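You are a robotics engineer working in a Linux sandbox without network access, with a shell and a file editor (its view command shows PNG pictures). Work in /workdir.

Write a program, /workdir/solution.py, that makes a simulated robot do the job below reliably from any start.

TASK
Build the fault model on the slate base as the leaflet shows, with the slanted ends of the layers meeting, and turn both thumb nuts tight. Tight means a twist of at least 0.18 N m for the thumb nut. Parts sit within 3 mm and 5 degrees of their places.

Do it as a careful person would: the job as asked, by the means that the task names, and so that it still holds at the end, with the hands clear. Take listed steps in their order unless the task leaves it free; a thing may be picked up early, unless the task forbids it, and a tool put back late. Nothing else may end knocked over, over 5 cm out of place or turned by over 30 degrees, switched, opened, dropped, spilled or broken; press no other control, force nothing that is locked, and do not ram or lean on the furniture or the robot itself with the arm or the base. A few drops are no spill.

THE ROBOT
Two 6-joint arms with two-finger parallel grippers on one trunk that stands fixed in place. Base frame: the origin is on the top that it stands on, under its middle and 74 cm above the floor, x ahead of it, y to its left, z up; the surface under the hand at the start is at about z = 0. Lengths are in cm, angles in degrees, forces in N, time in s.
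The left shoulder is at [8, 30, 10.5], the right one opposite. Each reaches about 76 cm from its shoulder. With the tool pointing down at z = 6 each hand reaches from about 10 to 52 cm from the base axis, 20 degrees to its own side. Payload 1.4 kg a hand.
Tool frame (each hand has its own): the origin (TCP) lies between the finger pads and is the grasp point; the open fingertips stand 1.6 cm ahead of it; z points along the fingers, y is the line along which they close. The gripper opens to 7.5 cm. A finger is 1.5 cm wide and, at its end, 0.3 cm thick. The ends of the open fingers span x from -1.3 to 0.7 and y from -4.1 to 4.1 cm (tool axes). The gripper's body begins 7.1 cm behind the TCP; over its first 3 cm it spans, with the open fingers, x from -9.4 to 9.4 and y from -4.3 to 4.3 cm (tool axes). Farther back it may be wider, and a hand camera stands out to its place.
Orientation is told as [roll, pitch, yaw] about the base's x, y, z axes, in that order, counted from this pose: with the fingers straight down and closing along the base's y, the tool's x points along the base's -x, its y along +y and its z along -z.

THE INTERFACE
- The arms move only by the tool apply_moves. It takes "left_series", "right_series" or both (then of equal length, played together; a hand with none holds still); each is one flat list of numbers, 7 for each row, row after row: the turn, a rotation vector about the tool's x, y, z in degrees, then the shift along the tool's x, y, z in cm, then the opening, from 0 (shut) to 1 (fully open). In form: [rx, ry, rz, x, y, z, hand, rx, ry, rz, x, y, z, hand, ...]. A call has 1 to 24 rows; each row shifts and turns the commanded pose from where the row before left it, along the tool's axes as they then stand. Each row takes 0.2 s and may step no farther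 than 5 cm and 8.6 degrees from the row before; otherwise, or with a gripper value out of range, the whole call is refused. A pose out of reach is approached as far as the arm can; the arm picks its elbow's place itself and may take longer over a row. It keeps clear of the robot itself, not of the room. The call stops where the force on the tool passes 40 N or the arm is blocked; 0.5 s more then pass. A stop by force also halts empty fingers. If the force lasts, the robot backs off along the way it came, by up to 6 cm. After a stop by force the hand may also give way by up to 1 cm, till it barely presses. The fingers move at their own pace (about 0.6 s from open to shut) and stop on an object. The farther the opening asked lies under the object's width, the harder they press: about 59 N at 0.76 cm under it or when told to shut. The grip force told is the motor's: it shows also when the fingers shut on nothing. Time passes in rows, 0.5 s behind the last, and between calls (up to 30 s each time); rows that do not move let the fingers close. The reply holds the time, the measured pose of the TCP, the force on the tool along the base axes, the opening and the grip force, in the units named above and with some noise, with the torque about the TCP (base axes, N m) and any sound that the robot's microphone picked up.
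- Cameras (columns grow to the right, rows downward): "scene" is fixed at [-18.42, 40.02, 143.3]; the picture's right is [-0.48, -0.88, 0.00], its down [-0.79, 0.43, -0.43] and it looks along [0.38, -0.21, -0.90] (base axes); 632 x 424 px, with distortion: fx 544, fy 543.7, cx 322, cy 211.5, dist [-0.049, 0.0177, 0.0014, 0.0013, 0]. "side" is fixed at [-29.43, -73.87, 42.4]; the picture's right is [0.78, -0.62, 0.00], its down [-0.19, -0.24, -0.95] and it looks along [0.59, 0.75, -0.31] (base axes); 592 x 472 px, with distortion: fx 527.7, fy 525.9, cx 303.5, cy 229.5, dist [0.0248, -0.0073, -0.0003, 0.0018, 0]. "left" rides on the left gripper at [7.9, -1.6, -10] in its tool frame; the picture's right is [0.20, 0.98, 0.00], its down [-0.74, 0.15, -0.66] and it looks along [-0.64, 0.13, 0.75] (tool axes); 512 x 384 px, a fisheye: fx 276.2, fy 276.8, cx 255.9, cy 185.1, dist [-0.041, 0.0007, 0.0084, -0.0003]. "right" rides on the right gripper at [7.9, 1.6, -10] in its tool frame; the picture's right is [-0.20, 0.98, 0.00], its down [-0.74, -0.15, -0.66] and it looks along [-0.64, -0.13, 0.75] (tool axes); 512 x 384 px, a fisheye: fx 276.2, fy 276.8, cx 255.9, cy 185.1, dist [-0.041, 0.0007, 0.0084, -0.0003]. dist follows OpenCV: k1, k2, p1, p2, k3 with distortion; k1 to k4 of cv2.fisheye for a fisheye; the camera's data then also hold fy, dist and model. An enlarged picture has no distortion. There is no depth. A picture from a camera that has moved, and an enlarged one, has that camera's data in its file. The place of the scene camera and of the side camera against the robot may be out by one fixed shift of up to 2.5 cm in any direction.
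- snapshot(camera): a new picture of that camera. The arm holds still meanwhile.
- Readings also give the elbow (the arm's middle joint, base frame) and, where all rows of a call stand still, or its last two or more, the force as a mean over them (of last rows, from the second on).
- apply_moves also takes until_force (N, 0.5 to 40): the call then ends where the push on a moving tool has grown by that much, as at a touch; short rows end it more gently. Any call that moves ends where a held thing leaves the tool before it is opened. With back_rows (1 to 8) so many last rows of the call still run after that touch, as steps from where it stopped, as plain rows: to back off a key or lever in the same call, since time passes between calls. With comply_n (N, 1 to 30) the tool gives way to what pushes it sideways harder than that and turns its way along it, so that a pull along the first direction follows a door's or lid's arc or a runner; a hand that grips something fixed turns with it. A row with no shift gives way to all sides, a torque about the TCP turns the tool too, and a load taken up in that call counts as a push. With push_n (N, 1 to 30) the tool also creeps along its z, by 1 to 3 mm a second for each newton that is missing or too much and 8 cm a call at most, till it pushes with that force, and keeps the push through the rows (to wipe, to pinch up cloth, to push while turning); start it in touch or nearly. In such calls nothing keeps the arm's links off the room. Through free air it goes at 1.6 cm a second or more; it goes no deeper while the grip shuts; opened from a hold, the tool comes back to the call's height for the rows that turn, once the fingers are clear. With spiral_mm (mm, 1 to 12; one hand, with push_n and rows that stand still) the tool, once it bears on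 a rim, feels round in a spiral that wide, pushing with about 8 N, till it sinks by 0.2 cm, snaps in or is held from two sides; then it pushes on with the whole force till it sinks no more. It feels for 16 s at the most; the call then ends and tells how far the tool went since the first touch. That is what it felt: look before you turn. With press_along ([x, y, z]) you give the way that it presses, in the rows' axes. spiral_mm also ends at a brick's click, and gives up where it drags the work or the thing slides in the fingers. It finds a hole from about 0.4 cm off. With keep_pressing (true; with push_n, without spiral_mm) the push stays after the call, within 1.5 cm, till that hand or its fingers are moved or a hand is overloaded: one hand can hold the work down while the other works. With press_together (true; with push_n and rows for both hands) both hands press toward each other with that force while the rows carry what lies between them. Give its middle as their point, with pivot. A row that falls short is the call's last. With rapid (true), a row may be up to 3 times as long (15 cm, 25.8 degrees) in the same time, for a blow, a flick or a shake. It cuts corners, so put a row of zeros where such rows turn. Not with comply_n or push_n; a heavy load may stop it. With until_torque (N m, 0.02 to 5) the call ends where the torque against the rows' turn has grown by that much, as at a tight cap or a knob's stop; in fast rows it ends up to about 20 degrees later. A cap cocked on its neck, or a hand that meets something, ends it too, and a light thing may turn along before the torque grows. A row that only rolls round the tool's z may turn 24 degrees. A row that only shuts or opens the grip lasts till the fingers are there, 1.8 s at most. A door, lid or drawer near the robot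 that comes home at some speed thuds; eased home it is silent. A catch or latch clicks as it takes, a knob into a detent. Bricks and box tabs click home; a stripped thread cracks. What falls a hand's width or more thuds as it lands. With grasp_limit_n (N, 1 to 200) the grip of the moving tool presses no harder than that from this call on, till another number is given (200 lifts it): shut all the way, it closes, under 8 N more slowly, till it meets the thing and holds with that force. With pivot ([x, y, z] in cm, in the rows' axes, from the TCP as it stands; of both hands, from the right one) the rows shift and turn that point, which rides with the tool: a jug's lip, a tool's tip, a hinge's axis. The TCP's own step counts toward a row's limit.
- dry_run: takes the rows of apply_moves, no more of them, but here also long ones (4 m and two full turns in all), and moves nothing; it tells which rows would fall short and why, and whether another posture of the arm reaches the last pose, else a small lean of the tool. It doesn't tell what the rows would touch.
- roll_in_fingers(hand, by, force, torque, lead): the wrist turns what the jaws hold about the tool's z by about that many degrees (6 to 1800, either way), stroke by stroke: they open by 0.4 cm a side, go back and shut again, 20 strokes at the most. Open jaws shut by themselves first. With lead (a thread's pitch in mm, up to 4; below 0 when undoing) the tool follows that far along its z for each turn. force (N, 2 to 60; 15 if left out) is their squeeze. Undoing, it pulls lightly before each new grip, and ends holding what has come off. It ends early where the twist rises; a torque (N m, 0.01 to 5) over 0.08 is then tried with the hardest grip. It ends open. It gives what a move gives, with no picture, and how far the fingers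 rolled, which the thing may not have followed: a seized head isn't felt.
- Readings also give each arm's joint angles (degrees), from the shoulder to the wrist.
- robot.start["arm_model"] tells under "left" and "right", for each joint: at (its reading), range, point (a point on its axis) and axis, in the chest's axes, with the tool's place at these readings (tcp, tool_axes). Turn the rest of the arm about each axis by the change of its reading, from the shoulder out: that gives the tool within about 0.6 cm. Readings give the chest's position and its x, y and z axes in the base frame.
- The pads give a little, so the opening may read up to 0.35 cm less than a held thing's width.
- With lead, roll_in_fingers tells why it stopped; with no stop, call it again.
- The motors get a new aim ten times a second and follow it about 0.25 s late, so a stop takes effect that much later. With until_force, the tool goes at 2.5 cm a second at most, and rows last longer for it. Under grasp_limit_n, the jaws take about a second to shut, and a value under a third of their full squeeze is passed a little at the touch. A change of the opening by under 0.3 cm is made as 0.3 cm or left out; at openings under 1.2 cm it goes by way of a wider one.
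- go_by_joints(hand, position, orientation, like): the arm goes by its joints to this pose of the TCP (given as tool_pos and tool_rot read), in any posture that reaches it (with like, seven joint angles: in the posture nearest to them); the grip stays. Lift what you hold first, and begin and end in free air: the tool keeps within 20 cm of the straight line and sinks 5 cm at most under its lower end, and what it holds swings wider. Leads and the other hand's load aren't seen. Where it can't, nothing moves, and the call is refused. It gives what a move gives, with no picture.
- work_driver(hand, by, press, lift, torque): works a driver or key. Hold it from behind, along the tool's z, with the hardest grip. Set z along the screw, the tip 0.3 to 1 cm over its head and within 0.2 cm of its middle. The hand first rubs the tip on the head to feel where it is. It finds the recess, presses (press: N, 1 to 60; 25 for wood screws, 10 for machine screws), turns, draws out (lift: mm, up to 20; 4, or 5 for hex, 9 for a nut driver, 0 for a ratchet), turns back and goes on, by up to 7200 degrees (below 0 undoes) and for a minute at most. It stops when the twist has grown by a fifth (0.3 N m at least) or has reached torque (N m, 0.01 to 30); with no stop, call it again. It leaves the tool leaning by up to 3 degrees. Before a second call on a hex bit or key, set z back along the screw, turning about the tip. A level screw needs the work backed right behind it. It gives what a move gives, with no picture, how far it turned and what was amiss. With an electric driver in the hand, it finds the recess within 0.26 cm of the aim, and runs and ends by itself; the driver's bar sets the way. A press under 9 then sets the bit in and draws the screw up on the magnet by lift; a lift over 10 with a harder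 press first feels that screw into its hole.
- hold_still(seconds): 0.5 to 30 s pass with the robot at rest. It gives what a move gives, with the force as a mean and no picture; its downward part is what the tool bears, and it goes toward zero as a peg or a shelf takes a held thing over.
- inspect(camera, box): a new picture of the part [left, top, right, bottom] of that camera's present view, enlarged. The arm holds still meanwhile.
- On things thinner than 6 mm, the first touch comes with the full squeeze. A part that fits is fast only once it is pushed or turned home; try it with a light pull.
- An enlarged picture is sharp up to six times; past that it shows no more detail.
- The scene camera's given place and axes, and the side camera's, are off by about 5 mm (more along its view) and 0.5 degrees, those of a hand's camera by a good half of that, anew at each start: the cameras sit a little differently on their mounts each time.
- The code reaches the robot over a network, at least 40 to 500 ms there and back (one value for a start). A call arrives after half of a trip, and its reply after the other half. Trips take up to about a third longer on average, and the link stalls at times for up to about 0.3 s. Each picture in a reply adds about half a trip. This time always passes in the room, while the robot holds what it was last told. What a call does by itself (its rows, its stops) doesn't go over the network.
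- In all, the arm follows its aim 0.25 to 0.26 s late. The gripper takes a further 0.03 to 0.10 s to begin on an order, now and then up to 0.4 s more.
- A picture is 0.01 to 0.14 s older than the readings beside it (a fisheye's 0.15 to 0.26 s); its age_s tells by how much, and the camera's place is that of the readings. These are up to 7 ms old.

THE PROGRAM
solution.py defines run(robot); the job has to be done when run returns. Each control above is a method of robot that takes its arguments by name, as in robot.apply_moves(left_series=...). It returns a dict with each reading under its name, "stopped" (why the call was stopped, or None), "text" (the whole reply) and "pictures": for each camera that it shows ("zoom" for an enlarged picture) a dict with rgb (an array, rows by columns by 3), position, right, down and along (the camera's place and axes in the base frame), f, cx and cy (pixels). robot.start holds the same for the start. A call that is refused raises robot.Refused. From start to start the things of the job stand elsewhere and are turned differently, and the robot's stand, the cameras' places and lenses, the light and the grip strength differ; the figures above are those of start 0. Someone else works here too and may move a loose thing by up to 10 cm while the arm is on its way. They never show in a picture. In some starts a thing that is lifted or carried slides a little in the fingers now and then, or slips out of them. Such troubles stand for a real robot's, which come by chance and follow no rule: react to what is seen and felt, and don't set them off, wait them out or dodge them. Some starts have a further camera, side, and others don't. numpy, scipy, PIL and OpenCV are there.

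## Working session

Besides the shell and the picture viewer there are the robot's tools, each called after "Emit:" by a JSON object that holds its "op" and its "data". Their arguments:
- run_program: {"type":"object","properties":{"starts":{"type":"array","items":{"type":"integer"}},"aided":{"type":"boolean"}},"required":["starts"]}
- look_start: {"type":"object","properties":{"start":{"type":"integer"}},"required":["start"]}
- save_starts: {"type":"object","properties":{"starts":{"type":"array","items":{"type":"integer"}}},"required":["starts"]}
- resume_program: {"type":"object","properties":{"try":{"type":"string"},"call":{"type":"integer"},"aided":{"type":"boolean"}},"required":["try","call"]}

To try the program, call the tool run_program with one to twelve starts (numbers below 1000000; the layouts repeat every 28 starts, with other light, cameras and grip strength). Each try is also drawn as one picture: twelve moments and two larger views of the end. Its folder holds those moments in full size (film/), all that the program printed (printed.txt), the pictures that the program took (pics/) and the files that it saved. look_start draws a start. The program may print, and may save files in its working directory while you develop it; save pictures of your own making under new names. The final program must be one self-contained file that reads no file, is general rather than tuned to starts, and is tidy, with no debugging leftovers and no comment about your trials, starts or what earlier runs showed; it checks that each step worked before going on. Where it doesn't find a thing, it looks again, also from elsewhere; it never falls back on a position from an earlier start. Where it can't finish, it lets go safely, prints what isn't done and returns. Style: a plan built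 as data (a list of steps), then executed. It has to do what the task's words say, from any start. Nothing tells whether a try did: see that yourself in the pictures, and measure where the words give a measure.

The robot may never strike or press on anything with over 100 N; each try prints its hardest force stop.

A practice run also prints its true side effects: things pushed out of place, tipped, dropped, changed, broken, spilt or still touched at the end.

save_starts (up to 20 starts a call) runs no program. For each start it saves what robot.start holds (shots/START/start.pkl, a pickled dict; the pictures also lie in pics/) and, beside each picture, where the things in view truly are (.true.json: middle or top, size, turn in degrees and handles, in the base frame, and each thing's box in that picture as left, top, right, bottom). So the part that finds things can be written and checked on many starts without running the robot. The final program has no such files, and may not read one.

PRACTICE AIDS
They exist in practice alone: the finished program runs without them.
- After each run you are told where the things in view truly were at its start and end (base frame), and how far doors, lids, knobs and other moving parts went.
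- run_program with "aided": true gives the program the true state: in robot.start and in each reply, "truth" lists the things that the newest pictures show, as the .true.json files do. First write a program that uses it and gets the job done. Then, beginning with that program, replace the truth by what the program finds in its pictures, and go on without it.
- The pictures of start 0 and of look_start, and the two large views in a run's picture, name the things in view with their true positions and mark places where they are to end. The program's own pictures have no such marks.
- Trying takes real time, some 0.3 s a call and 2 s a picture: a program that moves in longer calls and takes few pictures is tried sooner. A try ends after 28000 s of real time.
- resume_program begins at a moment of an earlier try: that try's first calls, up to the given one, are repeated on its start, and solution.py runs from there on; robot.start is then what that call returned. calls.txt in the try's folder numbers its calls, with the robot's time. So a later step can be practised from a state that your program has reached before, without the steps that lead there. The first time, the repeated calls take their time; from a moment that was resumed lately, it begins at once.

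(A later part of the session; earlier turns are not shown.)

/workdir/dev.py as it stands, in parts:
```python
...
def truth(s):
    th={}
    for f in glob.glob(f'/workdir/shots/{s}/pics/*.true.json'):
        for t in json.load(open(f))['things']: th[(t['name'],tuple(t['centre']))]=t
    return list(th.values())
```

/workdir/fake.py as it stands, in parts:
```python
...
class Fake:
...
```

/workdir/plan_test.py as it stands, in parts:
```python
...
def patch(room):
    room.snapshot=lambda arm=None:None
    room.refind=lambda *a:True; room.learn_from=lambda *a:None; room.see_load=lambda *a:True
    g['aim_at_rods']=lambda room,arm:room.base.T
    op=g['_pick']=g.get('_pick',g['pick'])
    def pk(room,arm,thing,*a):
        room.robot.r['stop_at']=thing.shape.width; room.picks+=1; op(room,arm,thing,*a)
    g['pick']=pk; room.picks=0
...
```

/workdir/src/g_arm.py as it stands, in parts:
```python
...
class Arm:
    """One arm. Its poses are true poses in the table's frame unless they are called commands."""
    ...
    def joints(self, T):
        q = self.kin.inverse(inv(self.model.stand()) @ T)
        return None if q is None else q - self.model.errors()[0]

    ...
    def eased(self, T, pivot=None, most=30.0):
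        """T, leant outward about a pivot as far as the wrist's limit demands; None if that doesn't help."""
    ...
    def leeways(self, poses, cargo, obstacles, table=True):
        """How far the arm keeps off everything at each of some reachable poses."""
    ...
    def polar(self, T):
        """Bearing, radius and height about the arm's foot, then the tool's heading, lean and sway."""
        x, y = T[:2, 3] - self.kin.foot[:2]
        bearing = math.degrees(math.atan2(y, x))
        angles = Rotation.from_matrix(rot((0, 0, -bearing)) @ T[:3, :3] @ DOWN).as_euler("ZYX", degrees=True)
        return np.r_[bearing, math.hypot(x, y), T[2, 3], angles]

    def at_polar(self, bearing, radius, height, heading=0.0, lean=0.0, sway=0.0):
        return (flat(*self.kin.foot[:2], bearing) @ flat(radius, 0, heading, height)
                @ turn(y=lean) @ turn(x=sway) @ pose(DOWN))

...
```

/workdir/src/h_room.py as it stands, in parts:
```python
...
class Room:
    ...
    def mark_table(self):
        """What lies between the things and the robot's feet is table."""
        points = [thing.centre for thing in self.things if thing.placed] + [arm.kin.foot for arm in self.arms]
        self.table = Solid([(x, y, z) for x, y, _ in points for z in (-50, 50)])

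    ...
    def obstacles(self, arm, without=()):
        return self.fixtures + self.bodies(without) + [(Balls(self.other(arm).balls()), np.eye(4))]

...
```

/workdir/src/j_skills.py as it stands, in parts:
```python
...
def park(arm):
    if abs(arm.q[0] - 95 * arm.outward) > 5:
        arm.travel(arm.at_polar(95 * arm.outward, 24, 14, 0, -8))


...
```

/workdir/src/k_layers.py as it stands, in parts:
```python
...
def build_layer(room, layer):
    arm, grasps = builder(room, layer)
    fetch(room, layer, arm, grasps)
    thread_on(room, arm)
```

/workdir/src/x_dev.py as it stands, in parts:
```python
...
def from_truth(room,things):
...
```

```bash
cd /workdir && cat src/g_arm.py src/h_room.py src/i_calibrate.py
```

```text
# ---------------------------------------------------------------- moving an arm

SPARE = 1.5


class Trouble(Exception):
    """Something did not go as planned."""


def resample(path, step, swivel):
    """Poses along a path, step cm or swivel degrees apart, with a gentle start and end."""
    lengths = np.cumsum([0] + [max(d / step, a / swivel, 1e-6) for d, a in map(gap, path, path[1:])])
    paces = np.ones(max(1, math.ceil(lengths[-1])))
    if len(paces) > 2:
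        paces = np.r_[0.5, paces[1:], 0.5]
    places = np.interp(np.cumsum(paces) / paces.sum() * lengths[-1], lengths, np.arange(len(path)))
    return [blend(path[k], path[k + 1], t - k) for t in places for k in [min(int(t), len(path) - 2)]]


class Arm:
    """One arm. Its poses are true poses in the table's frame unless they are called commands."""

    def __init__(self, room, side):
        start = room.robot.start
        self.room, self.side = room, side
        self.kin = Kinematics(start["arm_model"][side], np.array(start["chest position"]))
        self.model = ArmModel(room.estimate, self.kin)
        self.outward = 1.0 if side == "left" else -1.0
        self.command = tool_pose(start, side)
        self.q, self.play = self.kin.inverse(self.command), 0.0
        self.aperture = FULL_OPENING
        self.trim = np.zeros(3)
        self.load = self.grasp = None

    @property
    def tool(self):
        return self.model.tool(self.q, self.play)

    @property
    def opening(self):
        return self.room.reading[self.side + "_opening"]

    def update(self, swings=()):
        """Take the new reading; the foot's play lies on the side that it last came from."""
        q = self.kin.inverse(tool_pose(self.room.reading, self.side))
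        if q is None:
            q = self.kin.joints(self.room.reading[self.side + "_joint angles"])
        far = [swing for swing in (self.q[0], *swings) if abs(swing - q[0]) > 0.8]
        self.play = np.sign(q[0] - far[-1]) if far else np.clip(self.play + (q[0] - self.q[0]) / 0.13, -1, 1)
        self.q = q

    # What the arm can reach

    def joints(self, T):
        q = self.kin.inverse(inv(self.model.stand()) @ T)
        return None if q is None else q - self.model.errors()[0]

    def margin(self, T):
        return self.kin.margin(self.joints(T))

    def eased(self, T, pivot=None, most=30.0):
        """T, leant outward about a pivot as far as the wrist's limit demands; None if that doesn't help."""
        pivot = T[:3, 3] if pivot is None else pivot
        axis = np.cross(pivot - self.kin.foot, UP)
        lean, P = 0.0, T
        while lean <= most:
            q = self.joints(P)
            lack = 0.0 if q is None else q[3] + SPARE - self.kin.limits[3, 1]
            if lack <= 0.05:
                return P if self.kin.margin(q) > SPARE - 0.1 else None
            lean += max(0.55 * lack, 0.05)
            P = about(pivot, np.r_[axis * lean / np.linalg.norm(axis), 0, 0, 0]) @ T
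        return None

    def balls(self):
        links = link_balls(self.kin, self.q + self.model.errors()[0])
        return np.vstack([moved(self.model.stand(), links), moved(self.tool, hand_balls(self.opening))])

    def cargo(self):
        """Balls in the tool's frame for the hand and what it holds."""
        if self.load is None:
            return hand_balls(self.aperture)
        return np.vstack([hand_balls(self.opening), moved(inv(self.grasp), self.load.shape.balls)])

    def leeways(self, poses, cargo, obstacles, table=True):
        """How far the arm keeps off everything at each of some reachable poses."""
        stand, bodies, own = self.model.stand(), [], []
        for T in poses:
            links, hand = moved(stand, link_balls(self.kin, self.kin.inverse(inv(stand) @ T))), moved(T, cargo)
            bodies.append(np.vstack([links[3:], hand]))
            own.append((Balls(links[:4]).height(hand[:, :3]) - hand[:, 3]).min() + 1.0)
        balls = np.vstack(bodies)
        least = clearance(balls, obstacles)
        if table:
            least = np.minimum(least, balls[:, 2] - balls[:, 3])
        return np.minimum(least.reshape(len(poses), -1).min(1), own)

    # Finding a way

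    def polar(self, T):
        """Bearing, radius and height about the arm's foot, then the tool's heading, lean and sway."""
        x, y = T[:2, 3] - self.kin.foot[:2]
        bearing = math.degrees(math.atan2(y, x))
        angles = Rotation.from_matrix(rot((0, 0, -bearing)) @ T[:3, :3] @ DOWN).as_euler("ZYX", degrees=True)
        return np.r_[bearing, math.hypot(x, y), T[2, 3], angles]

    def at_polar(self, bearing, radius, height, heading=0.0, lean=0.0, sway=0.0):
        return (flat(*self.kin.foot[:2], bearing) @ flat(radius, 0, heading, height)
                @ turn(y=lean) @ turn(x=sway) @ pose(DOWN))

    @staticmethod
    def span(a, b):
        d = b - a
        return math.hypot(d[0] * (a[1] + b[1]) / 115, d[1], d[2], 0.45 * (d[0] + d[3]), 0.45 * d[4], 0.45 * d[5])

    def route(self, goal, margin):
        """A free way to a pose, as a list of legs; of the short ways, one that keeps a load low."""
        start, cargo, obstacles = self.tool, self.cargo(), self.room.obstacles(self)
        if self.margin(goal) < 0:
            raise Trouble("the %s arm can't reach a pose" % self.side)
        ends = np.array([start[:3, 3], goal[:3, 3]])
        tight = self.leeways([start, goal], cargo, obstacles) - 0.15
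        a, b = self.polar(start), self.polar(goal)

        def leg(p, q):
            n = math.ceil(self.span(p, q) / 1.5) + 1
            poses = [self.eased(self.at_polar(*(p + (q - p) * k / n))) for k in range(n + 1)]
            poses[0], poses[-1] = start if p is a else poses[0], goal if q is b else poses[-1]
            if any(T is None for T in poses):
                return None
            need = (tight + 0.25 * cdist([T[:3, 3] for T in poses], ends)).min(1)
            return poses if (self.leeways(poses, cargo, obstacles) >= np.minimum(need, margin)).all() else None

        def cost(way):
            heights = [0.05 * (p[2] + q[2]) if self.load else 0.0 for p, q in zip(way, way[1:])]
            return sum(3 + self.span(p, q) * (1 + h) for p, q, h in zip(way, way[1:], heights))

        def via(t):
            p = a + t * (b - a)
            p[2] = rng.uniform(min(a[2], b[2]), max(a[2], b[2], rng.choice([14, 22, 30])) + 2)
            p[1] = max(16.0, p[1] + rng.choice([0, 1]) * rng.uniform(-22, 6))
            p[3] += rng.choice([0, 0, 1]) * rng.uniform(-1, 1) * min(60, 110 - abs(p[3]))
            return p

        rng = np.random.default_rng(0)
        singles = [via(t) for t in np.linspace(0, 1, 90)]
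        ways = [[a, b]] + [[a, p, b] for p in singles]
        ways += [[a, singles[i], singles[j], b] for i, j in np.sort(rng.integers(0, 90, (900, 2))) if i < j]
        known = {}
        for way in sorted(ways, key=cost):
            pairs = list(zip(way, way[1:]))
            for p, q in sorted(pairs, key=lambda pair: pair[0] is not a and pair[1] is not b):
                if (id(p), id(q)) not in known:
                    known[id(p), id(q)] = leg(p, q)
                if known[id(p), id(q)] is None:
                    break
            else:
                return [known[id(p), id(q)] for p, q in pairs]
        raise Trouble("the %s arm has no free way" % self.side)

    # Moving

    def rows(self, poses):
        """Rows for apply_moves, each with the command and the foot's angle that it leads to."""
        out, last = [], self.command
        for T in poses:
            q = self.model.motor_joints(T)
            if q is None:
                raise Trouble("the %s arm is too short for a move" % self.side)
            q = np.clip(q, self.kin.limits[:, 0] + 0.3, self.kin.limits[:, 1] - 0.3)
            first, aim = last, shift(*self.trim) @ self.kin.forward(q)
            distance, angle = gap(first, aim)
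            n = max(1, math.ceil(max(distance / 4.9, angle / 8.5)))
            for k in range(1, n + 1):
                command = blend(first, aim, k / n)
                out.append(([*map(float, offset(last, command)), self.aperture / FULL_OPENING], command, q[0]))
                last = command
        return out

    def send(self, rows, **options):
        """Play rows; returns why they were stopped, or None."""
        for k in range(0, len(rows), 24):
            series, commands, swings = zip(*rows[k:k + 24])
            self.room.reading = reply = self.room.robot.apply_moves(**{self.side + "_series": sum(series, [])}, **options)
            short = "out of reach" in reply["text"]
            stopped = reply["stopped"] or (short and "out of reach") or None
            self.command = tool_pose(reply, self.side) if stopped else commands[-1]
            for arm in self.room.arms:
                arm.update(swings if arm is self and not stopped else ())
            note_move(self, reply, stopped)  # dev
            if stopped:
                self.trim = np.zeros(3)
                return stopped
        return None

    def follow(self, poses, **options):
        stopped = self.send(self.rows(poses), **options)
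        if stopped:
            raise Trouble("the %s arm was stopped: %s" % (self.side, stopped))

    def travel(self, goal, margin=2.0):
        self.trim = np.zeros(3)
        legs = self.route(goal, margin)
        self.follow([T for leg in legs for T in resample(leg, 3.5 if self.load else 4.5, 7.5)])

    def line(self, goal, step=2.0):
        start = self.tool
        n = math.ceil(max(gap(start, goal)[0] / 1.5, 1))
        self.follow(resample([blend(start, goal, k / n) for k in range(n + 1)], step, 3 * step))

    def settle(self, goal, across=0.06, upward=0.15, tries=5):
        """Trim the command till the tool has truly arrived, in spite of the joints' friction."""
        for _ in range(tries):
            miss = goal[:3, 3] - self.tool[:3, 3]
            if np.hypot(*miss[:2]) < across and abs(miss[2]) < upward:
                break
            if np.linalg.norm(miss) > 1.5:
                raise Trouble("the %s hand is held up" % self.side)
            self.trim = np.clip(self.trim + 0.8 * miss, -0.7, 0.7)
            self.follow([goal])

    def set_jaws(self, aperture, **options):
        self.aperture = aperture
        return self.send([([0.0] * 6 + [aperture / FULL_OPENING], self.command, self.q[0])], **options)
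# ---------------------------------------------------------------- what the robot knows of the room


class Thing:
    """Something that rests at a spot, is built onto the base, is in a hand, or is missing."""

    def __init__(self, shape):
        self.shape, self.name = shape, shape.name
        self.spot = self.base = self.seat = None

    @property
    def placed(self):
        return self.spot is not None or self.base is not None

    @property
    def T(self):
        return self.base.T @ self.seat if self.base else self.spot.model()[0]

    @property
    def centre(self):
        return apply(self.T, self.shape.middle)


class Room:
    def __init__(self, robot):
        self.robot, self.reading = robot, robot.start
        self.estimate = Estimate()
        self.scene = self.estimate.add(np.zeros(6), FixedEye.DEVIATION)
        self.arms = [Arm(self, "left"), Arm(self, "right")]
        self.base, self.leaflet = Thing(Base()), Thing(Leaflet())
        self.layers = [Thing(Layer(side, level)) for side in (-1, 1) for level in range(6)]
        self.nuts = [Thing(Nut()), Thing(Nut())]
        self.things = [self.base, self.leaflet] + self.layers + self.nuts
        self.fixtures = [(solid, np.eye(4)) for solid in [POLE] + sum((foot_solids(arm.kin) for arm in self.arms), [])]

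    def mark_table(self):
        """What lies between the things and the robot's feet is table."""
        points = [thing.centre for thing in self.things if thing.placed] + [arm.kin.foot for arm in self.arms]
        self.table = Solid([(x, y, z) for x, y, _ in points for z in (-50, 50)])

    def other(self, arm):
        return self.arms[arm is self.arms[0]]

    def bodies(self, without=()):
        return [(solid, T) for thing in self.things if thing.placed and thing not in without
                for T in [thing.T] for solid in thing.shape.solids]

    def obstacles(self, arm, without=()):
        return self.fixtures + self.bodies(without) + [(Balls(self.other(arm).balls()), np.eye(4))]

    def rest(self, seconds=0.5):
        self.reading = self.robot.hold_still(seconds=seconds)
        for arm in self.arms:
            arm.update()

    # Pictures

    def view(self, picture, arm=None):
        view = View(picture)
        view.arm = arm
        view.eye = HandEye(arm.model, arm.q, arm.play, view.T) if arm else FixedEye(self.estimate, self.scene, view.T)
        view.T = view.eye.model()[0]
        view.robot = [(Balls(other.balls()), np.eye(4), 0.7) for other in self.arms if other is not arm]
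        view.robot += [(solid, arm.tool, 0.15) for solid in hand_solids(arm.opening + 0.2)] if arm else []
        view.robot += [(other.load.shape.solid, other.tool @ inv(other.grasp), 0.2) for other in self.arms if other.load]
        return view

    def snapshot(self, arm=None):
        """A picture from a hand's camera, or from the scene camera."""
        if arm:
            self.rest()
        camera = arm.side if arm else "scene"
        return self.view(self.robot.snapshot(camera=camera)["pictures"][camera], arm)

    def zoom(self, view, points, border):
        """An enlarged picture of the part of a view that holds some points."""
        pixels = view.project(points)
        size = np.array([view.width, view.height])
        low, high = np.clip(pixels.min(0) - border, 0, size - 24), np.clip(pixels.max(0) + border, 24, size)
        reply = self.robot.inspect(camera=view.arm.side if view.arm else "scene", box=[int(v) for v in (*low, *high)])
        return self.view(reply["pictures"]["zoom"], view.arm)

    def blockers(self, view, thing):
        back = inv(view.T)
        found = [(body, T, 0.05) for body, T in self.bodies([thing]) if not (thing.base and body in thing.base.shape.solids[:1])]
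        found += [entry for entry in view.robot if entry[0] is not thing.shape.solid]
        return [(body, back @ T, grow) for body, T, grow in found]

    def fit(self, view, thing, spot, extra=0.0):
        """Fit a thing near a spot; extra is a further covariance. Gives the fit with its pose in the room."""
        view.T = view.eye.model()[0]
        T, covariance = self.estimate.expect(view.eye, spot)
        centre = apply(T, thing.shape.middle)
        if centre[2] < 1 or not in_picture(view, view.pixels(centre), -0.3 * view.width):
            return Fit(T)
        fit = locate(view, thing.shape, T, 2 * covariance + extra, self.blockers(view, thing))
        fit.world = view.T @ fit.T
        note_fit(view, thing, fit)  # dev
        return fit

    def pin(self, view, thing, fit, slack=3.0, swivel=10.0, T=None):
        """Give a thing a new spot, from a fit."""
        T = fit.world if T is None else T
        thing.spot = Spot(self.estimate, flat(T[0, 3], T[1, 3], yaw_of(T)), slack, swivel)
        self.estimate.record(view.eye, thing.spot, fit)
        self.estimate.solve()

    def learn_from(self, view, without=()):
        """Let all loose things that a hand's camera shows clearly sharpen the estimate."""
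        for thing in [self.base] + self.layers:
            if thing.spot and thing not in without and np.linalg.norm(thing.centre - view.T[:3, 3]) < 45:
                fit = self.fit(view, thing, thing.spot)
                if fit.count >= 40 and fit.score > thing.shape.clear:
                    self.estimate.record(view.eye, thing.spot, fit)
        if self.estimate.fresh:
            self.estimate.solve()

    def refind(self, view, thing, slack, swivel):
        """Look for a thing close to its spot; whether it is there."""
        fit = self.fit(view, thing, thing.spot, leeway(0, 0, swivel, slack, slack, 0))
        if fit.count < 20 or fit.score < thing.shape.clear:
            return False
        self.pin(view, thing, fit, slack, swivel, thing.T)
        return True

    def see_load(self, view, covariance):
        """Measure how the thing lies in the fingers; whether it is there."""
        arm = view.arm
        view.T = view.eye.model()[0]
        fit = locate(view, arm.load.shape, inv(view.T) @ arm.tool @ inv(arm.grasp), covariance, self.blockers(view, arm.load))
        note_fit(view, arm.load, fit)  # dev
        if fit.count < 20 or fit.score < arm.load.shape.clear - 0.1:
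            return False
        arm.grasp = inv(view.T @ fit.T) @ arm.tool
        return True
# ---------------------------------------------------------------- getting to know the arms


def viewpoints(room, arm):
    """Free poses from which an arm's camera has the base well in view."""
    rng, found = np.random.default_rng(0), []
    target, obstacles = room.base.centre, room.fixtures + room.bodies()
    toward = arm.polar(shift(*target))[0]
    while len(found) < 60:
        T = arm.at_polar(toward + rng.uniform(-45, 45), rng.uniform(18, 45), rng.uniform(8, 22),
                         rng.uniform(-100, 100), rng.uniform(-40, 10), rng.uniform(-12, 12))
        ray = apply(inv(T), target) - CAMERA * (1, 0, 1)
        distance = np.linalg.norm(ray)
        if (distance < 42 and ray @ (-0.35, 0, 0.94) > 0.9 * distance and arm.margin(T) > 7
                and arm.leeways([T], hand_balls(FULL_OPENING), obstacles)[0] > 5):
            found.append(T)
    return found


def calibrate(room, arm):
    """Look at the base from the poses where the arm's model is least sure."""
    park(room.other(arm))
    poses, seen = viewpoints(room, arm), 0

    def doubt(T):
        q = arm.joints(T)
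        eye = HandEye(arm.model, q, 0.0, arm.kin.forward(q))
        C, J = eye.model()
        J = adjoint(inv(C)) @ J * np.array([0.2, 0.2, 0.2, 1, 1, 1])[:, None]
        return np.trace(J @ room.estimate.covariance[np.ix_(eye.index, eye.index)] @ J.T)

    for _ in range(12):
        here = arm.polar(arm.tool)
        T = poses.pop(int(np.argmax([doubt(T) / (60 + arm.span(here, arm.polar(T))) for T in poses])))
        arm.travel(T, 4.0 if seen < 2 else 2.5)
        view = room.snapshot(arm)
        fit = room.fit(view, room.base, room.base.spot)
        if fit.count >= 60 and fit.score > room.base.shape.clear:
            room.estimate.record(view.eye, room.base.spot, fit)
            room.estimate.solve()
            room.learn_from(view, [room.base])
            seen += 1
        if seen == 7:
            return
    raise Trouble("the %s hand's camera doesn't find the base" % arm.side)
```

```bash
cd /workdir && cat src/j_skills.py src/k_layers.py src/x_dev.py dev.py fake.py plan_test.py
```

```text
# ---------------------------------------------------------------- taking and putting down

LIFT = 4.5
IN_FINGERS = leeway(1.5, 3, 1.5, 0.4, 0.2, 0.3)


def park(arm):
    if abs(arm.q[0] - 95 * arm.outward) > 5:
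        arm.travel(arm.at_polar(95 * arm.outward, 24, 14, 0, -8))


def can_take(room, arm, thing, T, grasp, spare=2.0):
    """The jaws' aperture with which an arm can take a thing at pose T, or put it there; else None."""
    low = T @ grasp
    if arm.margin(low) < SPARE + spare:
        return None
    high = arm.eased(shift(z=LIFT) @ low, most=6)
    if high is None:
        return None
    obstacles = room.fixtures + room.bodies([thing])
    for aperture in thing.shape.apertures:
        if arm.leeways([low, blend(low, high, 0.4), high], hand_balls(aperture), obstacles, False).min() > 0.2 * spare:
            return aperture
    return None


def pick(room, arm, thing, grasp, aperture):
    park(room.other(arm))
    arm.aperture = aperture
    planned = thing.T
    arm.travel(arm.eased(shift(z=LIFT) @ planned @ grasp))
    view = room.snapshot(arm)
    if not room.refind(view, thing, 0.6, 3.0):
        raise Trouble("the %s is not where it was" % thing.name)
    room.learn_from(view, [thing])
    low = thing.T @ grasp
    arm.line(shift(z=0.5) @ low)
    arm.settle(shift(z=0.5) @ low, 0.2, 0.25)
    arm.line(low)
    arm.settle(low, 0.25, 0.13)
    arm.set_jaws(0.0)
    if abs(arm.opening - thing.shape.width) > 0.5:
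        raise Trouble("the fingers missed the %s" % thing.name)
    arm.load, arm.grasp, thing.spot = thing, inv(thing.T) @ arm.tool, None
    arm.grasp = grasp @ shift(*(inv(grasp) @ arm.grasp)[:3, 3] * (1, 0, 1))
    arm.line(arm.eased(shift(z=LIFT) @ low))
    if not room.see_load(room.snapshot(arm), IN_FINGERS):
        raise Trouble("the %s lies badly in the fingers" % thing.name)
    note_grasp(arm, grasp)  # dev


def put_down(room, arm, T, aperture):
    thing, low = arm.load, T @ arm.grasp
    arm.travel(arm.eased(shift(z=LIFT) @ low))
    arm.line(shift(z=0.5) @ low)
    arm.settle(shift(z=0.5) @ low, 0.3, 0.2)
    arm.line(shift(z=-0.1) @ low)
    arm.set_jaws(aperture)
    arm.load, thing.spot = None, Spot(room.estimate, T, 0.4, 2.0)
    arm.line(arm.eased(shift(z=LIFT) @ low))


def holds(room, thing, grasps, T):
    """The ways (arm, grasp, aperture) to hold a thing at pose T, in the order of the grasps."""
    for grasp in grasps:
        for arm in room.arms:
            aperture = can_take(room, arm, thing, T, grasp)
            if aperture:
                yield arm, grasp, aperture


def resting_places(room, thing):
    """Free poses on the table for a thing, those on its way to the base first."""
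    start, goal = thing.centre, room.base.centre
    grid = np.array([(x, y, 0) for x in np.arange(12, 50, 3.0) for y in np.arange(-51, 52, 3.0)])
    grid = grid[room.table.height(grid) < -4]
    others = room.fixtures + room.bodies([thing])
    space = clearance(np.c_[grid + UP, np.zeros(len(grid))], others)
    cost = np.linalg.norm(grid - start, axis=1) + np.linalg.norm(grid - goal, axis=1) - 5 * np.minimum(space, 8)
    for k in np.argsort(cost):
        for swivel in (0, 25, -25, 50, -50, 75, -75, 100, -100, 130, -130, 160, -160) if space[k] > 4 else ():
            T = flat(*grid[k, :2], yaw_of(thing.T) + swivel) @ shift(-thing.shape.middle[0])
            yield T, lambda: clearance(moved(T, thing.shape.balls), others).min() > 1.5


def bring(room, thing, arm, grasps):
    """Put a thing down where an arm can take it with one of some grasps, or at least nearer to that."""
    ways = list(itertools.islice(holds(room, thing, thing.shape.carrying_grasps(), thing.T), 12))
    if not ways:
        return rake(room, thing)

    def final(T):
        return any(can_take(room, arm, thing, T, grasp, 5.0) for grasp in grasps[:3])

    def halfway(T):
        return abs(T[1, 3]) < 12 and T[0, 3] < 35 and any(way[0] is arm for way in holds(room, thing, thing.shape.carrying_grasps()[:4], T))

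    for suits in (final, halfway):
        for T, free in resting_places(room, thing):
            near = [way for way in ways if way[0].margin(T @ way[1]) > SPARE + 4]
            if near and free() and suits(T):
                for carrier, grasp, _ in near:
                    aperture = can_take(room, carrier, thing, T, grasp, 4.0)
                    if aperture:
                        log("  bring", thing.name, carrier.side, suits.__name__, thing.centre, round(yaw_of(thing.T)), "->", T[:2, 3], round(yaw_of(T)))  # dev
                        pick(room, carrier, thing, grasp, can_take(room, carrier, thing, thing.T, grasp))
                        return put_down(room, carrier, T, aperture)
    raise Trouble("there is no place to put the %s down" % thing.name)


def rake(room, thing):
    raise Trouble("the %s is out of reach" % thing.name)


def fetch(room, thing, arm, grasps):
    """Get a thing into a hand with one of some grasps, putting it down in between where that is needed."""
    for _ in range(5):
        for grasp in grasps:
            aperture = can_take(room, arm, thing, thing.T, grasp)
            if aperture:
                return pick(room, arm, thing, grasp, aperture)
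        bring(room, thing, arm, grasps)
    raise Trouble("the %s can't be taken the right way" % thing.name)
# ---------------------------------------------------------------- putting a layer on its rods

HOVER = INNER_TOP + 1.5
LET_GO = WIDTH + 1.6


def on_rods(arm, seat, grasp, height, most=14.0):
    """The tool's pose that holds a layer's underside at a height, right over a seat."""
    at = shift(z=height - seat[2, 3]) @ seat
    return arm.eased(at @ grasp, at[:3, 3], most)


def release_height(room, arm, layer, grasp):
    """How low a layer can be brought before the hand would touch a rod or the other block."""
    below = [thing for thing in room.layers if thing.base and thing.shape.side == layer.shape.side]
    obstacles = [entry for entry in room.bodies([layer] + below) if entry[0] is not room.base.shape.solid]
    for height in np.arange(layer.shape.floor + 0.1, INNER_TOP - 2, 0.4):
        T = on_rods(arm, room.base.T @ layer.shape.seat, grasp, height, 4)
        if T is not None and arm.leeways([T], hand_balls(LET_GO), obstacles).min() > 0.25:
            return height
    return None


def builder(room, layer):
    """The arm on the side of a layer's square end, with the grasps that let it go on the rods, best first."""
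    shape, seat, found = layer.shape, room.base.T @ layer.shape.seat, []
    arm = room.arms[int(seat[1, 0] < 0)]
    for lean, along in itertools.product((30, 25, 35, 20, 40), (0.0, 1.0, 2.0, 3.0)):
        grasp = grasp_pose(along, shape.top / 5, lean)
        hover, entry = on_rods(arm, seat, grasp, HOVER), on_rods(arm, seat, grasp, INNER_TOP)
        low = None if hover is None or entry is None else release_height(room, arm, layer, grasp)
        if low is not None:
            tilt = tilt_of(entry @ inv(grasp))
            cost = (low - shape.floor) + 0.6 * tilt + abs(lean - 30) / 10 + 0.2 * abs(along - shape.middle[0])
            found.append((cost, grasp))
    if not found:
        raise Trouble("no hand can bring the %s onto its rods" % layer.name)
    found.sort(key=lambda entry: entry[0])
    return arm, [grasp for cost, grasp in found if cost < found[0][0] + 1.2]


def aim_at_rods(room, arm):
    """Measure the load and the base in one picture; gives the base's pose as this arm now has it."""
    view = room.snapshot(arm)
    fit = room.fit(view, room.base, room.base.spot)
    if fit.count < 30 or fit.score < room.base.shape.clear:
        raise Trouble("the base is not where it was")
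    room.estimate.record(view.eye, room.base.spot, fit)
    room.estimate.solve()
    if not room.see_load(view, IN_FINGERS):
        raise Trouble("the %s lies badly in the fingers" % arm.load.name)
    note_base(room, view.T @ fit.T)  # dev
    return view.T @ fit.T


def feel_in(arm, at, depth):
    """Lower the load onto a rod, circling under a light push if it bears on the tip; whether it went on.

    at gives the tool's pose for a depth below the tip.
    """
    for radius in (0.0, 0.35, 0.6):
        turns = np.linspace(0, 1, 18 if radius else 1)
        size = radius * np.minimum(1, 2.5 * np.minimum(turns + 0.1, 1 - turns))
        if radius:
            arm.follow([shift(r * math.cos(15 * t), r * math.sin(15 * t)) @ at(depth) for r, t in zip(size, turns)])
        else:
            arm.line(at(depth), 0.3)
        lag = arm.tool[2, 3] - at(depth)[2, 3]
        log("   feel", depth, radius, arm.tool[:3, 3] - at(depth)[:3, 3], arm.room.reading[arm.side + "_force"])  # dev
        if lag < 0.42:
            return True
    return False


def thread_on(room, arm):
    layer = arm.load
    arm.travel(on_rods(arm, room.base.T @ layer.shape.seat, arm.grasp, HOVER), 1.5)
    for _ in range(3):
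        seat = aim_at_rods(room, arm) @ layer.shape.seat
        note_truth(room, arm, "hover")  # dev

        def at(depth):
            return on_rods(arm, seat, arm.grasp, INNER_TOP - depth)

        for height, across in ((0.8, 0.12), (0.35, 0.06)):
            arm.line(at(-height))
            arm.settle(at(-height), across, 0.18)
        note_truth(room, arm, "entry")  # dev
        if feel_in(arm, at, 0.8) and feel_in(arm, at, 1.8):
            break
        arm.line(at(INNER_TOP - HOVER), 1.0)
    else:
        raise Trouble("the %s doesn't go onto its rods" % layer.name)
    note_truth(room, arm, "in")  # dev
    deepest = INNER_TOP - release_height(room, arm, layer, arm.grasp)
    for stretch in np.array_split(np.linspace(1.8, deepest, 2 + int(deepest / 0.7))[1:], 1 + int(deepest / 3.5)):
        arm.follow([at(depth) for depth in stretch])
        miss = at(stretch[-1])[:3, 3] - arm.tool[:3, 3]
        log("   lag", miss, room.reading[arm.side + "_force"], "left", INNER_TOP - stretch[-1] - layer.shape.floor)  # dev
        if miss[2] < -1.0:
            arm.line(at(stretch[-1] + miss[2] + 0.3))
            break
    note_truth(room, arm, "low")  # dev
    arm.set_jaws(LET_GO)
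    arm.load, layer.base, layer.seat = None, room.base, layer.shape.seat
    arm.line(arm.eased(shift(*seat[:3, 0] * 2.5 + 1.5 * UP) @ arm.tool @ shift(z=-2.5)))
    note_truth(room, arm, "released", layer)  # dev


def build_layer(room, layer):
    arm, grasps = builder(room, layer)
    fetch(room, layer, arm, grasps)
    thread_on(room, arm)
import pickle, time, traceback
np.set_printoptions(precision=2,suppress=True,linewidth=190)
LOG=open('log.txt','w')
DEV={'n':0,'room':None}
def log(*a): print(*a,file=LOG,flush=True)
def note_move(arm,reply,stopped):
    heard=[l for l in reply['text'].split('\n') if l and not l.startswith(('left','right','time_s','chest','truth'))]
    if stopped or heard: log('   !!',reply['time_s'],arm.side,stopped,heard)
def note_fit(view,thing,fit):
    if not hasattr(view,'fits'): view.fits=[]
    view.fits.append((thing.name,fit))
    if not hasattr(view,'no'):
        DEV['n']+=1; view.no=DEV['n']
    if not fit.count: return
    if not hasattr(view,'canvas'): view.canvas=cv2.resize(view.rgb,None,fx=2,fy=2,interpolation=cv2.INTER_CUBIC)
    px=view.pixels(apply(fit.T,fit.marks[:,:3]))
    for p,s in zip(px,fit.found):
        cv2.circle(view.canvas,tuple(int(round(v*16)) for v in ((p+0.5)*2-0.5)),16,(0,255,0) if s>0.4 else (255,0,0),-1,cv2.LINE_AA,4)
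    cv2.putText(view.canvas,'%.2f'%fit.score,tuple(int(v) for v in px.mean(0)*2),0,0.6,(255,255,0),2)
    cv2.imwrite('fit_%03d.jpg'%view.no,view.canvas[...,::-1],[cv2.IMWRITE_JPEG_QUALITY,80])
    log('      fit',view.no,view.arm.side if view.arm else 'scene',thing.name,round(fit.score,2),fit.count)
def note_grasp(arm,grasp):
    log('   in hand',offset(inv(grasp),inv(arm.grasp)),'opening',arm.opening)
def note_truth(room,arm,tag,thing=None):
    if 'truth' not in room.robot.start: return
    thing=thing or arm.load
    r=room.robot.snapshot(camera=arm.side)
    W=arm.tool@inv(arm.grasp) if arm.load else thing.T
    B=[t for t in r['truth'] if t['name']=='slate base']
    c=apply(W,thing.shape.middle)
    ts=[t for t in r['truth'] if t['name']==' '.join(thing.name.split()[-2:])]
    if ts and B:
        t=min(ts,key=lambda t:np.linalg.norm(t['centre']-c)); TB=flat(*B[0]['centre'][:2],yaw_of(room.base.T))
        log('   truth',tag,'est',apply(inv(room.base.T),c),round(tilt_of(W),1),'true',apply(inv(TB),t['centre']),t['tilt'],'base',B[0]['centre'],B[0]['yaw'],B[0]['tilt'],'t',room.reading['time_s'])
def from_truth(room,things):
    nuts=list(room.nuts)
    for t in things:
        T=flat(*t['centre'][:2],t['yaw'])
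        if t['name']=='slate base': room.base.spot=Spot(room.estimate,T,0.3,1)
        elif t['name']=='leaflet': room.leaflet.spot=Spot(room.estimate,T,0.3,1)
        elif t['name']=='thumb nut' and nuts: nuts.pop(0).spot=Spot(room.estimate,T,0.3,1)
        elif t['name'].endswith(' layer'):
            l=min([l for l in room.layers if l.shape.colour==t['name'].split()[0]],key=lambda l:abs(SQUARE_END-min(l.shape.ends)-t['size'][0]))
            l.spot=Spot(room.estimate,T@turn(z=180 if l.shape.side<0 else 0)@shift(-l.shape.middle[0]),0.3,1)
def note_base(room,T): log('   base local',offset(room.base.T,T))
import sys,json,glob,pickle,os
import numpy as np, cv2
from PIL import Image
np.set_printoptions(precision=2,suppress=True,linewidth=170)
def load_src(*files):
    g={}
    for f in files:
        exec(compile(open('/workdir/src/'+f).read(),f,'exec'),g)
    return g
def pic(path):
    path=path.replace('.png','').replace('.json','')
    p=json.load(open(path+'.json')); p['rgb']=np.array(Image.open(path+'.png').convert('RGB'))
    return p
def last(): return sorted(glob.glob('/workdir/runs/*'))[-1]
def crop(path,box,scale,out):
    im=Image.open(path).crop(box); im.resize((im.width*scale,im.height*scale),Image.BICUBIC).save(out)
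def tile(ims,out,cols=2):
    w=max(i.shape[1] for i in ims);h=max(i.shape[0] for i in ims)
    M=np.zeros((h*((len(ims)+cols-1)//cols),w*cols,3),np.uint8)
    for k,i in enumerate(ims): M[(k//cols)*h:(k//cols)*h+i.shape[0],(k%cols)*w:(k%cols)*w+i.shape[1]]=i
    Image.fromarray(M).save(out)
def draw(view,fits,scale=1):
    im=cv2.resize(view.rgb,None,fx=scale,fy=scale,interpolation=cv2.INTER_CUBIC)
    for f in fits:
        if not f.count: continue
        px=view.pixels(f.marks[:,:3]@f.T[:3,:3].T+f.T[:3,3])
        for p,s in zip(px,f.found):
            cv2.circle(im,tuple(int(round(v*16)) for v in ((p+0.5)*scale-0.5)),16,(0,255,0) if s>0.4 else (255,0,0),-1,cv2.LINE_AA,4)
    return im
def truth_parts(g,things):
    """[(shape, world pose)] from a truth list"""
    out=[]
    L=[g['Layer'](s,k) for s in(-1,1) for k in range(6)]
    for t in things:
        if t['name']=='slate base': out.append((g['Base'](),g['flat'](*t['centre'][:2],t['yaw'])))
        elif t['name'].endswith(' layer'):
            l=min([l for l in L if l.colour==t['name'].split()[0]],key=lambda l:abs(g['SQUARE_END']-min(l.ends)-t['size'][0]))
            out.append((l,g['flat'](*t['centre'][:2],t['yaw']+(180 if l.side<0 else 0),t['centre'][2])@g['shift'](*-l.middle)))
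    return out
def truth(s):
    th={}
    for f in glob.glob(f'/workdir/shots/{s}/pics/*.true.json'):
        for t in json.load(open(f))['things']: th[(t['name'],tuple(t['centre']))]=t
    return list(th.values())
"""A kinematic stand-in for the robot, for checking planning offline (no pictures)."""
from dev import *
def load_all():
    os.makedirs('/tmp/w',exist_ok=True); os.chdir('/tmp/w')
    return load_src(*[os.path.basename(f) for f in sorted(glob.glob('/workdir/src/[a-w]_*.py'))],'x_dev.py')
class Fake:
    def __init__(s,g,n):
        s.g=g; s.start=pickle.load(open(f'/workdir/shots/{n}/start.pkl','rb')); s.r=dict(s.start); s.rows=0
        s.T={k:g['tool_pose'](s.start,k) for k in('left','right')}
    def apply_moves(s,**kw):
        g=s.g
        for side in s.T:
            if side+'_series' in kw:
                for row in np.reshape(kw[side+'_series'],(-1,7)):
                    assert np.linalg.norm(row[:3])<=8.6 and np.linalg.norm(row[3:6])<=5
                    s.T[side]=s.T[side]@g['nudge'](row[:6]); s.rows+=1
                s.r=dict(s.r); s.r[side+'_tool_pos']=s.T[side][:3,3]; s.r[side+'_opening']=max(row[6]*7.5,s.r.get('stop_at',0))
                s.r[side+'_tool_rot']=g['Rotation'].from_matrix(s.T[side][:3,:3]@g['DOWN']).as_euler('xyz',degrees=True)
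        s.r['text']=''; return s.r
    def hold_still(s,**kw): return s.r
import sys,time; sys.path.insert(0,'/workdir')
from fake import *
g=load_all(); globals().update(g)
def patch(room):
    room.snapshot=lambda arm=None:None
    room.refind=lambda *a:True; room.learn_from=lambda *a:None; room.see_load=lambda *a:True
    g['aim_at_rods']=lambda room,arm:room.base.T
    op=g['_pick']=g.get('_pick',g['pick'])
    def pk(room,arm,thing,*a):
        room.robot.r['stop_at']=thing.shape.width; room.picks+=1; op(room,arm,thing,*a)
    g['pick']=pk; room.picks=0
if __name__=='__main__':
  for n in [int(a) for a in sys.argv[1:]] or range(28):
    room=Room(Fake(g,n)); from_truth(room,truth(n)); t0=time.time(); patch(room); room.mark_table()
    for arm in room.arms: park(arm)
    log('=== start',n); msg=[]
    for l in room.layers:
        if not l.spot: l.base,l.seat=room.base,l.shape.seat; msg.append('missing'); continue
        try: build_layer(room,l)
        except Exception as e:
            msg.append(str(e)+(str(l.centre) if l.spot else '')); log(traceback.format_exc()); l.spot=None; l.base,l.seat=room.base,l.shape.seat
            for a in room.arms: a.load=None
    print(n,room.picks,round(time.time()-t0,1),room.robot.rows,msg,flush=True)
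```

View /workdir/start0/pics/000_scene.png

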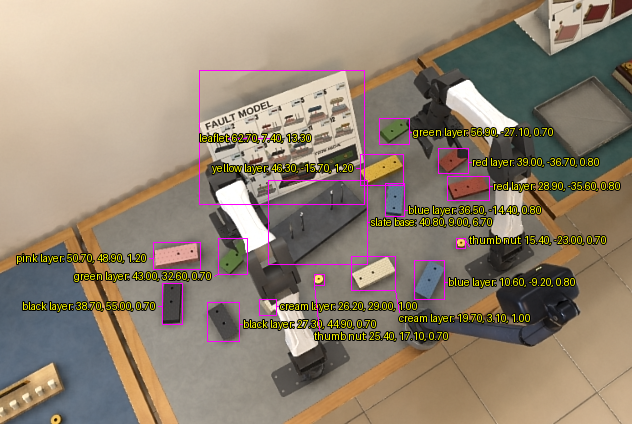

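```bash
cd /workdir && time python3 plan_test.py 1 2 3 5 2>&1 | tail; grep -n -A14 Traceback /tmp/w/log.txt | grep -E "File|Trouble" | head -60
```

```text
1 18 11.3 1247 ['the left red layer is out of reach[ 18.9 -28.4   0.8]', 'the right blue layer is out of reach[ 53.6 -50.2   0.8]', 'the right arm has no free way[52.2 11.8  1. ]']
2 21 26.8 1431 ['the left arm has no free way[ 4.5 12.2  1. ]', 'the right arm has no free way[30.    6.    0.65]']
3 17 18.4 1237 ['the left arm has no free way[ 42.8 -13.5   0.8]', 'the left arm has no free way[ 36.  -15.    1.2]', 'the left arm has no free way']
5 11 10.8 745 ['the left arm has no free way[18.   9.   0.8]', 'no hand can bring the right red layer onto its rods[ 44.2 -17.3   0.8]', 'no hand can bring the right black layer onto its rods[55.4  56.6   0.65]', 'no hand can bring the right blue layer onto its rods[ 12.4 -10.1   0.8]', 'no hand can bring the right cream layer onto its rods[16.6 23.8  1. ]', 'no hand can bring the right yellow layer onto its rods[45.9 -3.9  1.2]', 'no hand can bring the right green layer onto its rods[53.2  33.3   0.65]']
12-  File "/workdir/plan_test.py", line 19, in <module>
15-  File "k_layers.py", line 112, in build_layer
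16-  File "j_skills.py", line 122, in fetch
17-  File "j_skills.py", line 90, in bring
18-  File "j_skills.py", line 112, in rake
19-Trouble: the left red layer is out of reach
66-  File "/workdir/plan_test.py", line 19, in <module>
69-  File "k_layers.py", line 112, in build_layer
70-  File "j_skills.py", line 122, in fetch
71-  File "j_skills.py", line 90, in bring
72-  File "j_skills.py", line 112, in rake
73-Trouble: the right blue layer is out of reach
76-  File "/workdir/plan_test.py", line 19, in <module>
79-  File "k_layers.py", line 112, in build_layer
80-  File "j_skills.py", line 121, in fetch
81-  File "/workdir/plan_test.py", line 10, in pk
84-  File "j_skills.py", line 31, in pick
85-  File "g_arm.py", line 203, in travel
86-  File "g_arm.py", line 159, in route
87-Trouble: the right arm has no free way
134-  File "/workdir/plan_test.py", line 19, in <module>
137-  File "k_layers.py", line 112, in build_layer
138-  File "j_skills.py", line 122, in fetch
139-  File "j_skills.py", line 106, in bring
140-  File "/workdir/plan_test.py", line 10, in pk
143-  File "j_skills.py", line 31, in pick
144-  File "g_arm.py", line 203, in travel
145-  File "g_arm.py", line 159, in route
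146-Trouble: the left arm has no free way
165-  File "/workdir/plan_test.py", line 19, in <module>
168-  File "k_layers.py", line 112, in build_layer
169-  File "j_skills.py", line 121, in fetch
170-  File "/workdir/plan_test.py", line 10, in pk
173-  File "j_skills.py", line 31, in pick
174-  File "g_arm.py", line 203, in travel
175-  File "g_arm.py", line 159, in route
176-Trouble: the right arm has no free way
258-  File "/workdir/plan_test.py", line 19, in <module>
261-  File "k_layers.py", line 112, in build_layer
262-  File "j_skills.py", line 121, in fetch
263-  File "/workdir/plan_test.py", line 10, in pk
266-  File "j_skills.py", line 31, in pick
267-  File "g_arm.py", line 203, in travel
268-  File "g_arm.py", line 159, in route
269-Trouble: the left arm has no free way
279-  File "/workdir/plan_test.py", line 19, in <module>
282-  File "k_layers.py", line 112, in build_layer
283-  File "j_skills.py", line 121, in fetch
284-  File "/workdir/plan_test.py", line 10, in pk
287-  File "j_skills.py", line 31, in pick
288-  File "g_arm.py", line 203, in travel
289-  File "g_arm.py", line 159, in route
290-Trouble: the left arm has no free way
295-  File "/workdir/plan_test.py", line 19, in <module>
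298-  File "k_layers.py", line 112, in build_layer
299-  File "j_skills.py", line 122, in fetch
300-  File "j_skills.py", line 107, in bring
301-  File "j_skills.py", line 54, in put_down
302-  File "g_arm.py", line 203, in travel
303-  File "g_arm.py", line 159, in route
real	1m7.951s
user	1m7.882s
sys	0m0.154s
```

```bash
cd /workdir && cat > /tmp/dbg.py <<'Q'
import sys; sys.path.insert(0,'/workdir')
import plan_test as P
from plan_test import *
orig=Arm.route
def route(self,goal,margin):
    try: return orig(self,goal,margin)
    except Trouble as e:
        start,cargo,obs=self.tool,self.cargo(),self.room.obstacles(self)
        a,b=self.polar(start),self.polar(goal)
        print(self.side,'a',a,'b',b,'tight',self.leeways([start,goal],cargo,obs),'load',self.load and self.load.name, 'q',self.joints(start),self.joints(goal))
        for t in np.linspace(0,1,21):
            T=self.eased(self.at_polar(*(a+(b-a)*t)))
            if T is None: print('  ',round(t,2),None,self.joints(self.at_polar(*(a+(b-a)*t))));continue
            per=[self.leeways([T],cargo,[o],False)[0] for o in obs]
            print('  ',round(t,2),self.leeways([T],cargo,obs),'own',self.leeways([T],cargo,[],False),'worst',int(np.argmin(per)),len(obs))
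        raise
Arm.route=route
for n in map(int,sys.argv[1:]):
    room=Room(Fake(g,n)); from_truth(room,truth(n)); patch(room); room.mark_table()
    print(room.arms[0].kin.limits.T)
    try:
      for arm in room.arms: park(arm)
    except Trouble as e: print(e); continue
    for l in room.layers:
        try: build_layer(room,l)
        except Exception as e:
            print(n,e); l.spot=None; l.base,l.seat=room.base,l.shape.seat
            for a in room.arms: a.load=None
            if 'free way' in str(e): break
Q
python3 /tmp/dbg.py 1 2 3 5 8
```

```text
[[-173.  -88.  -88. -178.  -88. -118.]
 [ 148.  118.   85.   -2.   88.  118.]]
1 the left red layer is out of reach
1 the right blue layer is out of reach
right a [ -0.18  33.1    9.53  90.25 -30.     0.01] b [ 41.7   61.13   6.54  22.3  -40.     0.  ] tight [1.45 3.02] load None q [ -7.93  15.2    4.17 -14.76  29.68  99.23] [ 38.77  61.66 -59.29 -39.57  15.9   19.85]
   0.0 [1.45] own [18.] worst 19 26
   0.05 [1.09] own [18.99] worst 19 26
   0.1 [0.26] own [19.51] worst 9 26
   0.15 [-0.78] own [20.03] worst 9 26
   0.2 [-0.77] own [20.56] worst 9 26
   0.25 [-0.05] own [21.09] worst 9 26
   0.3 [0.74] own [21.62] worst 8 26
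   0.35 [1.44] own [22.15] worst 16 26
   0.4 [1.44] own [22.68] worst 16 26
   0.45 [1.46] own [23.2] worst 16 26
   0.5 [0.62] own [23.72] worst 10 26
   0.55 [-0.36] own [24.22] worst 10 26
   0.6 [-1.27] own [24.72] worst 10 26
   0.65 [-2.09] own [24.79] worst 10 26
   0.7 [-2.84] own [24.85] worst 10 26
   0.75 [-3.24] own [24.91] worst 10 26
   0.8 [-2.63] own [24.97] worst 10 26
   0.85 [-1.95] own [25.] worst 10 26
   0.9 [-1.21] own [25.] worst 10 26
   0.95 [1.06] own [24.91] worst 10 26
   1.0 [3.02] own [24.61] worst 20 26
1 the right arm has no free way
[[-173.  -88.  -88. -178.  -88. -118.]
 [ 148.  118.   85.   -2.   88.  118.]]
left a [-54.18  44.25  13.29 -28.08 -29.99  -0.01] b [ -93.56   17.94    6.61 -103.44  -15.      0.  ] tight [2.59 0.56] load None q [-51.17  22.   -11.72 -36.57 -14.97 -27.58] [ -93.41  -18.62   42.3   -20.07  -14.57 -104.05]
   0.0 [2.59] own [19.38] worst 14 26
   0.05 [1.05] own [19.37] worst 7 26
   0.1 [-0.27] own [19.32] worst 7 26
   0.15 [1.04] own [19.09] worst 7 26
   0.2 [1.4] own [18.91] worst 14 26
   0.25 [2.59] own [18.77] worst 7 26
   0.3 [3.44] own [18.68] worst 14 26
   0.35 [4.53] own [18.63] worst 14 26
   0.4 [5.38] own [18.59] worst 0 26
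   0.45 [4.51] own [18.33] worst 0 26
   0.5 [3.37] own [17.6] worst 0 26
   0.55 [1.96] own [16.58] worst 0 26
   0.6 [0.68] own [15.59] worst 0 26
   0.65 [-0.45] own [14.63] worst 0 26
   0.7 [-0.55] own [13.48] worst 0 26
   0.75 [-1.21] own [12.24] worst 0 26
   0.8 [-2.02] own [11.03] worst 0 26
   0.85 [-3.48] own [9.83] worst 0 26
   0.9 [-2.06] own [8.44] worst 0 26
   0.95 [-0.82] own [6.93] worst 0 26
   1.0 [0.56] own [5.43] worst 0 26
2 the left arm has no free way
[[-173.  -88.  -88. -178.  -88. -118.]
 [ 148.  118.   85.   -2.   88.  118.]]
left a [-18.58  31.78   9.53 -70.42 -29.99  -0.02] b [-47.12  54.52   6.53 -47.88 -30.     0.  ] tight [2.83 1.15] load None q [-10.59   5.9   15.3  -27.8  -29.32 -76.67] [-43.41  58.87 -58.78 -19.83 -23.07 -47.53]
   0.0 [2.83] own [18.02] worst 18 26
   0.05 [2.16] own [18.9] worst 9 26
   0.1 [1.48] own [19.79] worst 9 26
   0.15 [0.78] own [20.23] worst 9 26
   0.2 [0.21] own [20.58] worst 9 26
   0.25 [-0.49] own [20.92] worst 8 26
   0.3 [-0.5] own [21.26] worst 8 26
   0.35 [-0.72] own [21.6] worst 8 26
   0.4 [-1.12] own [21.93] worst 8 26
   0.45 [-0.43] own [22.26] worst 8 26
   0.5 [-0.94] own [22.59] worst 14 26
   0.55 [-1.13] own [22.91] worst 16 26
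   0.6 [-0.98] own [23.22] worst 16 26
   0.65 [-1.17] own [23.53] worst 16 26
   0.7 [-1.07] own [23.62] worst 16 26
   0.75 [-1.17] own [23.56] worst 16 26
   0.8 [-1.12] own [23.46] worst 16 26
   0.85 [-1.14] own [23.32] worst 16 26
   0.9 [-1.21] own [23.1] worst 16 26
   0.95 [0.22] own [22.77] worst 16 26
   1.0 [1.15] own [22.18] worst 16 26
3 the left arm has no free way
[[-173.  -88.  -88. -178.  -88. -118.]
 [ 148.  118.   85.   -2.   88.  118.]]
left a [-59.33  24.19   6.53 -90.8  -15.    -0.01] b [-61.86  24.2    6.53  91.86 -30.     0.  ] tight [3.29 1.01] load None q [-59.2   -5.12  31.85 -26.48 -15.   -90.96] [-72.33  -1.58  30.07 -21.46  29.24 104.17]
   0.0 [3.29] own [11.88] worst 13 25
   0.05 [3.29] own [11.62] worst 13 25
   0.1 [3.29] own [11.49] worst 13 25
   0.15 [3.29] own [11.5] worst 13 25
   0.2 [3.29] own [10.56] worst 13 25
   0.25 [3.29] own [8.85] worst 13 25
   0.3 [3.29] own [7.28] worst 13 25
   0.35 [3.04] own [5.94] worst 2 25
   0.4 [3.26] own [4.98] worst 2 25
   0.45 [2.81] own [4.52] worst 2 25
   0.5 [3.3] own [4.59] worst 13 25
   0.55 [3.3] own [4.29] worst 13 25
   0.6 [3.3] own [4.62] worst 13 25
   0.65 [3.3] own [5.51] worst 13 25
   0.7 [3.31] own [6.85] worst 13 25
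   0.75 [2.6] own [8.5] worst 0 25
   0.8 [0.66] own [10.32] worst 0 25
   0.85 [0.58] own [11.04] worst 0 25
   0.9 [0.3] own [11.2] worst 0 25
   0.95 [0.5] own [11.56] worst 0 25
   1.0 [1.01] own [12.1] worst 0 25
5 the left arm has no free way
[[-173.  -88.  -88. -178.  -88. -118.]
 [ 148.  118.   85.   -2.   88.  118.]]
left a [-0.63 33.66 10.15  0.53  1.47 -0.3 ] b [95. 24. 14. -0. -8. -0.] tight [0.87 7.19] load None q [ -0.43  25.7  -11.4  -12.84  -0.3    0.33] [ 95.    -4.69  14.84 -18.14  -0.    -0.  ]
   0.0 [0.87] own [10.53] worst 6 26
   0.05 [0.37] own [10.53] worst 7 26
   0.1 [0.55] own [10.52] worst 7 26
   0.15 [2.64] own [10.5] worst 7 26
   0.2 [4.76] own [10.48] worst 7 26
   0.25 [7.02] own [10.45] worst 7 26
   0.3 [7.28] own [10.36] worst 11 26
   0.35 [7.47] own [10.14] worst 11 26
   0.4 [7.66] own [9.91] worst 11 26
   0.45 [7.85] own [9.68] worst 11 26
   0.5 [7.94] own [9.46] worst 2 26
   0.55 [7.51] own [9.23] worst 2 26
   0.6 [8.05] own [9.] worst 2 26
   0.65 [8.47] own [8.78] worst 2 26
   0.7 [8.55] own [8.55] worst 0 26
   0.75 [8.32] own [8.32] worst 0 26
   0.8 [8.1] own [8.1] worst 0 26
   0.85 [7.87] own [7.87] worst 0 26
   0.9 [7.64] own [7.64] worst 0 26
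   0.95 [7.41] own [7.41] worst 0 26
   1.0 [7.19] own [7.19] worst 0 26
the left arm has no free way
```

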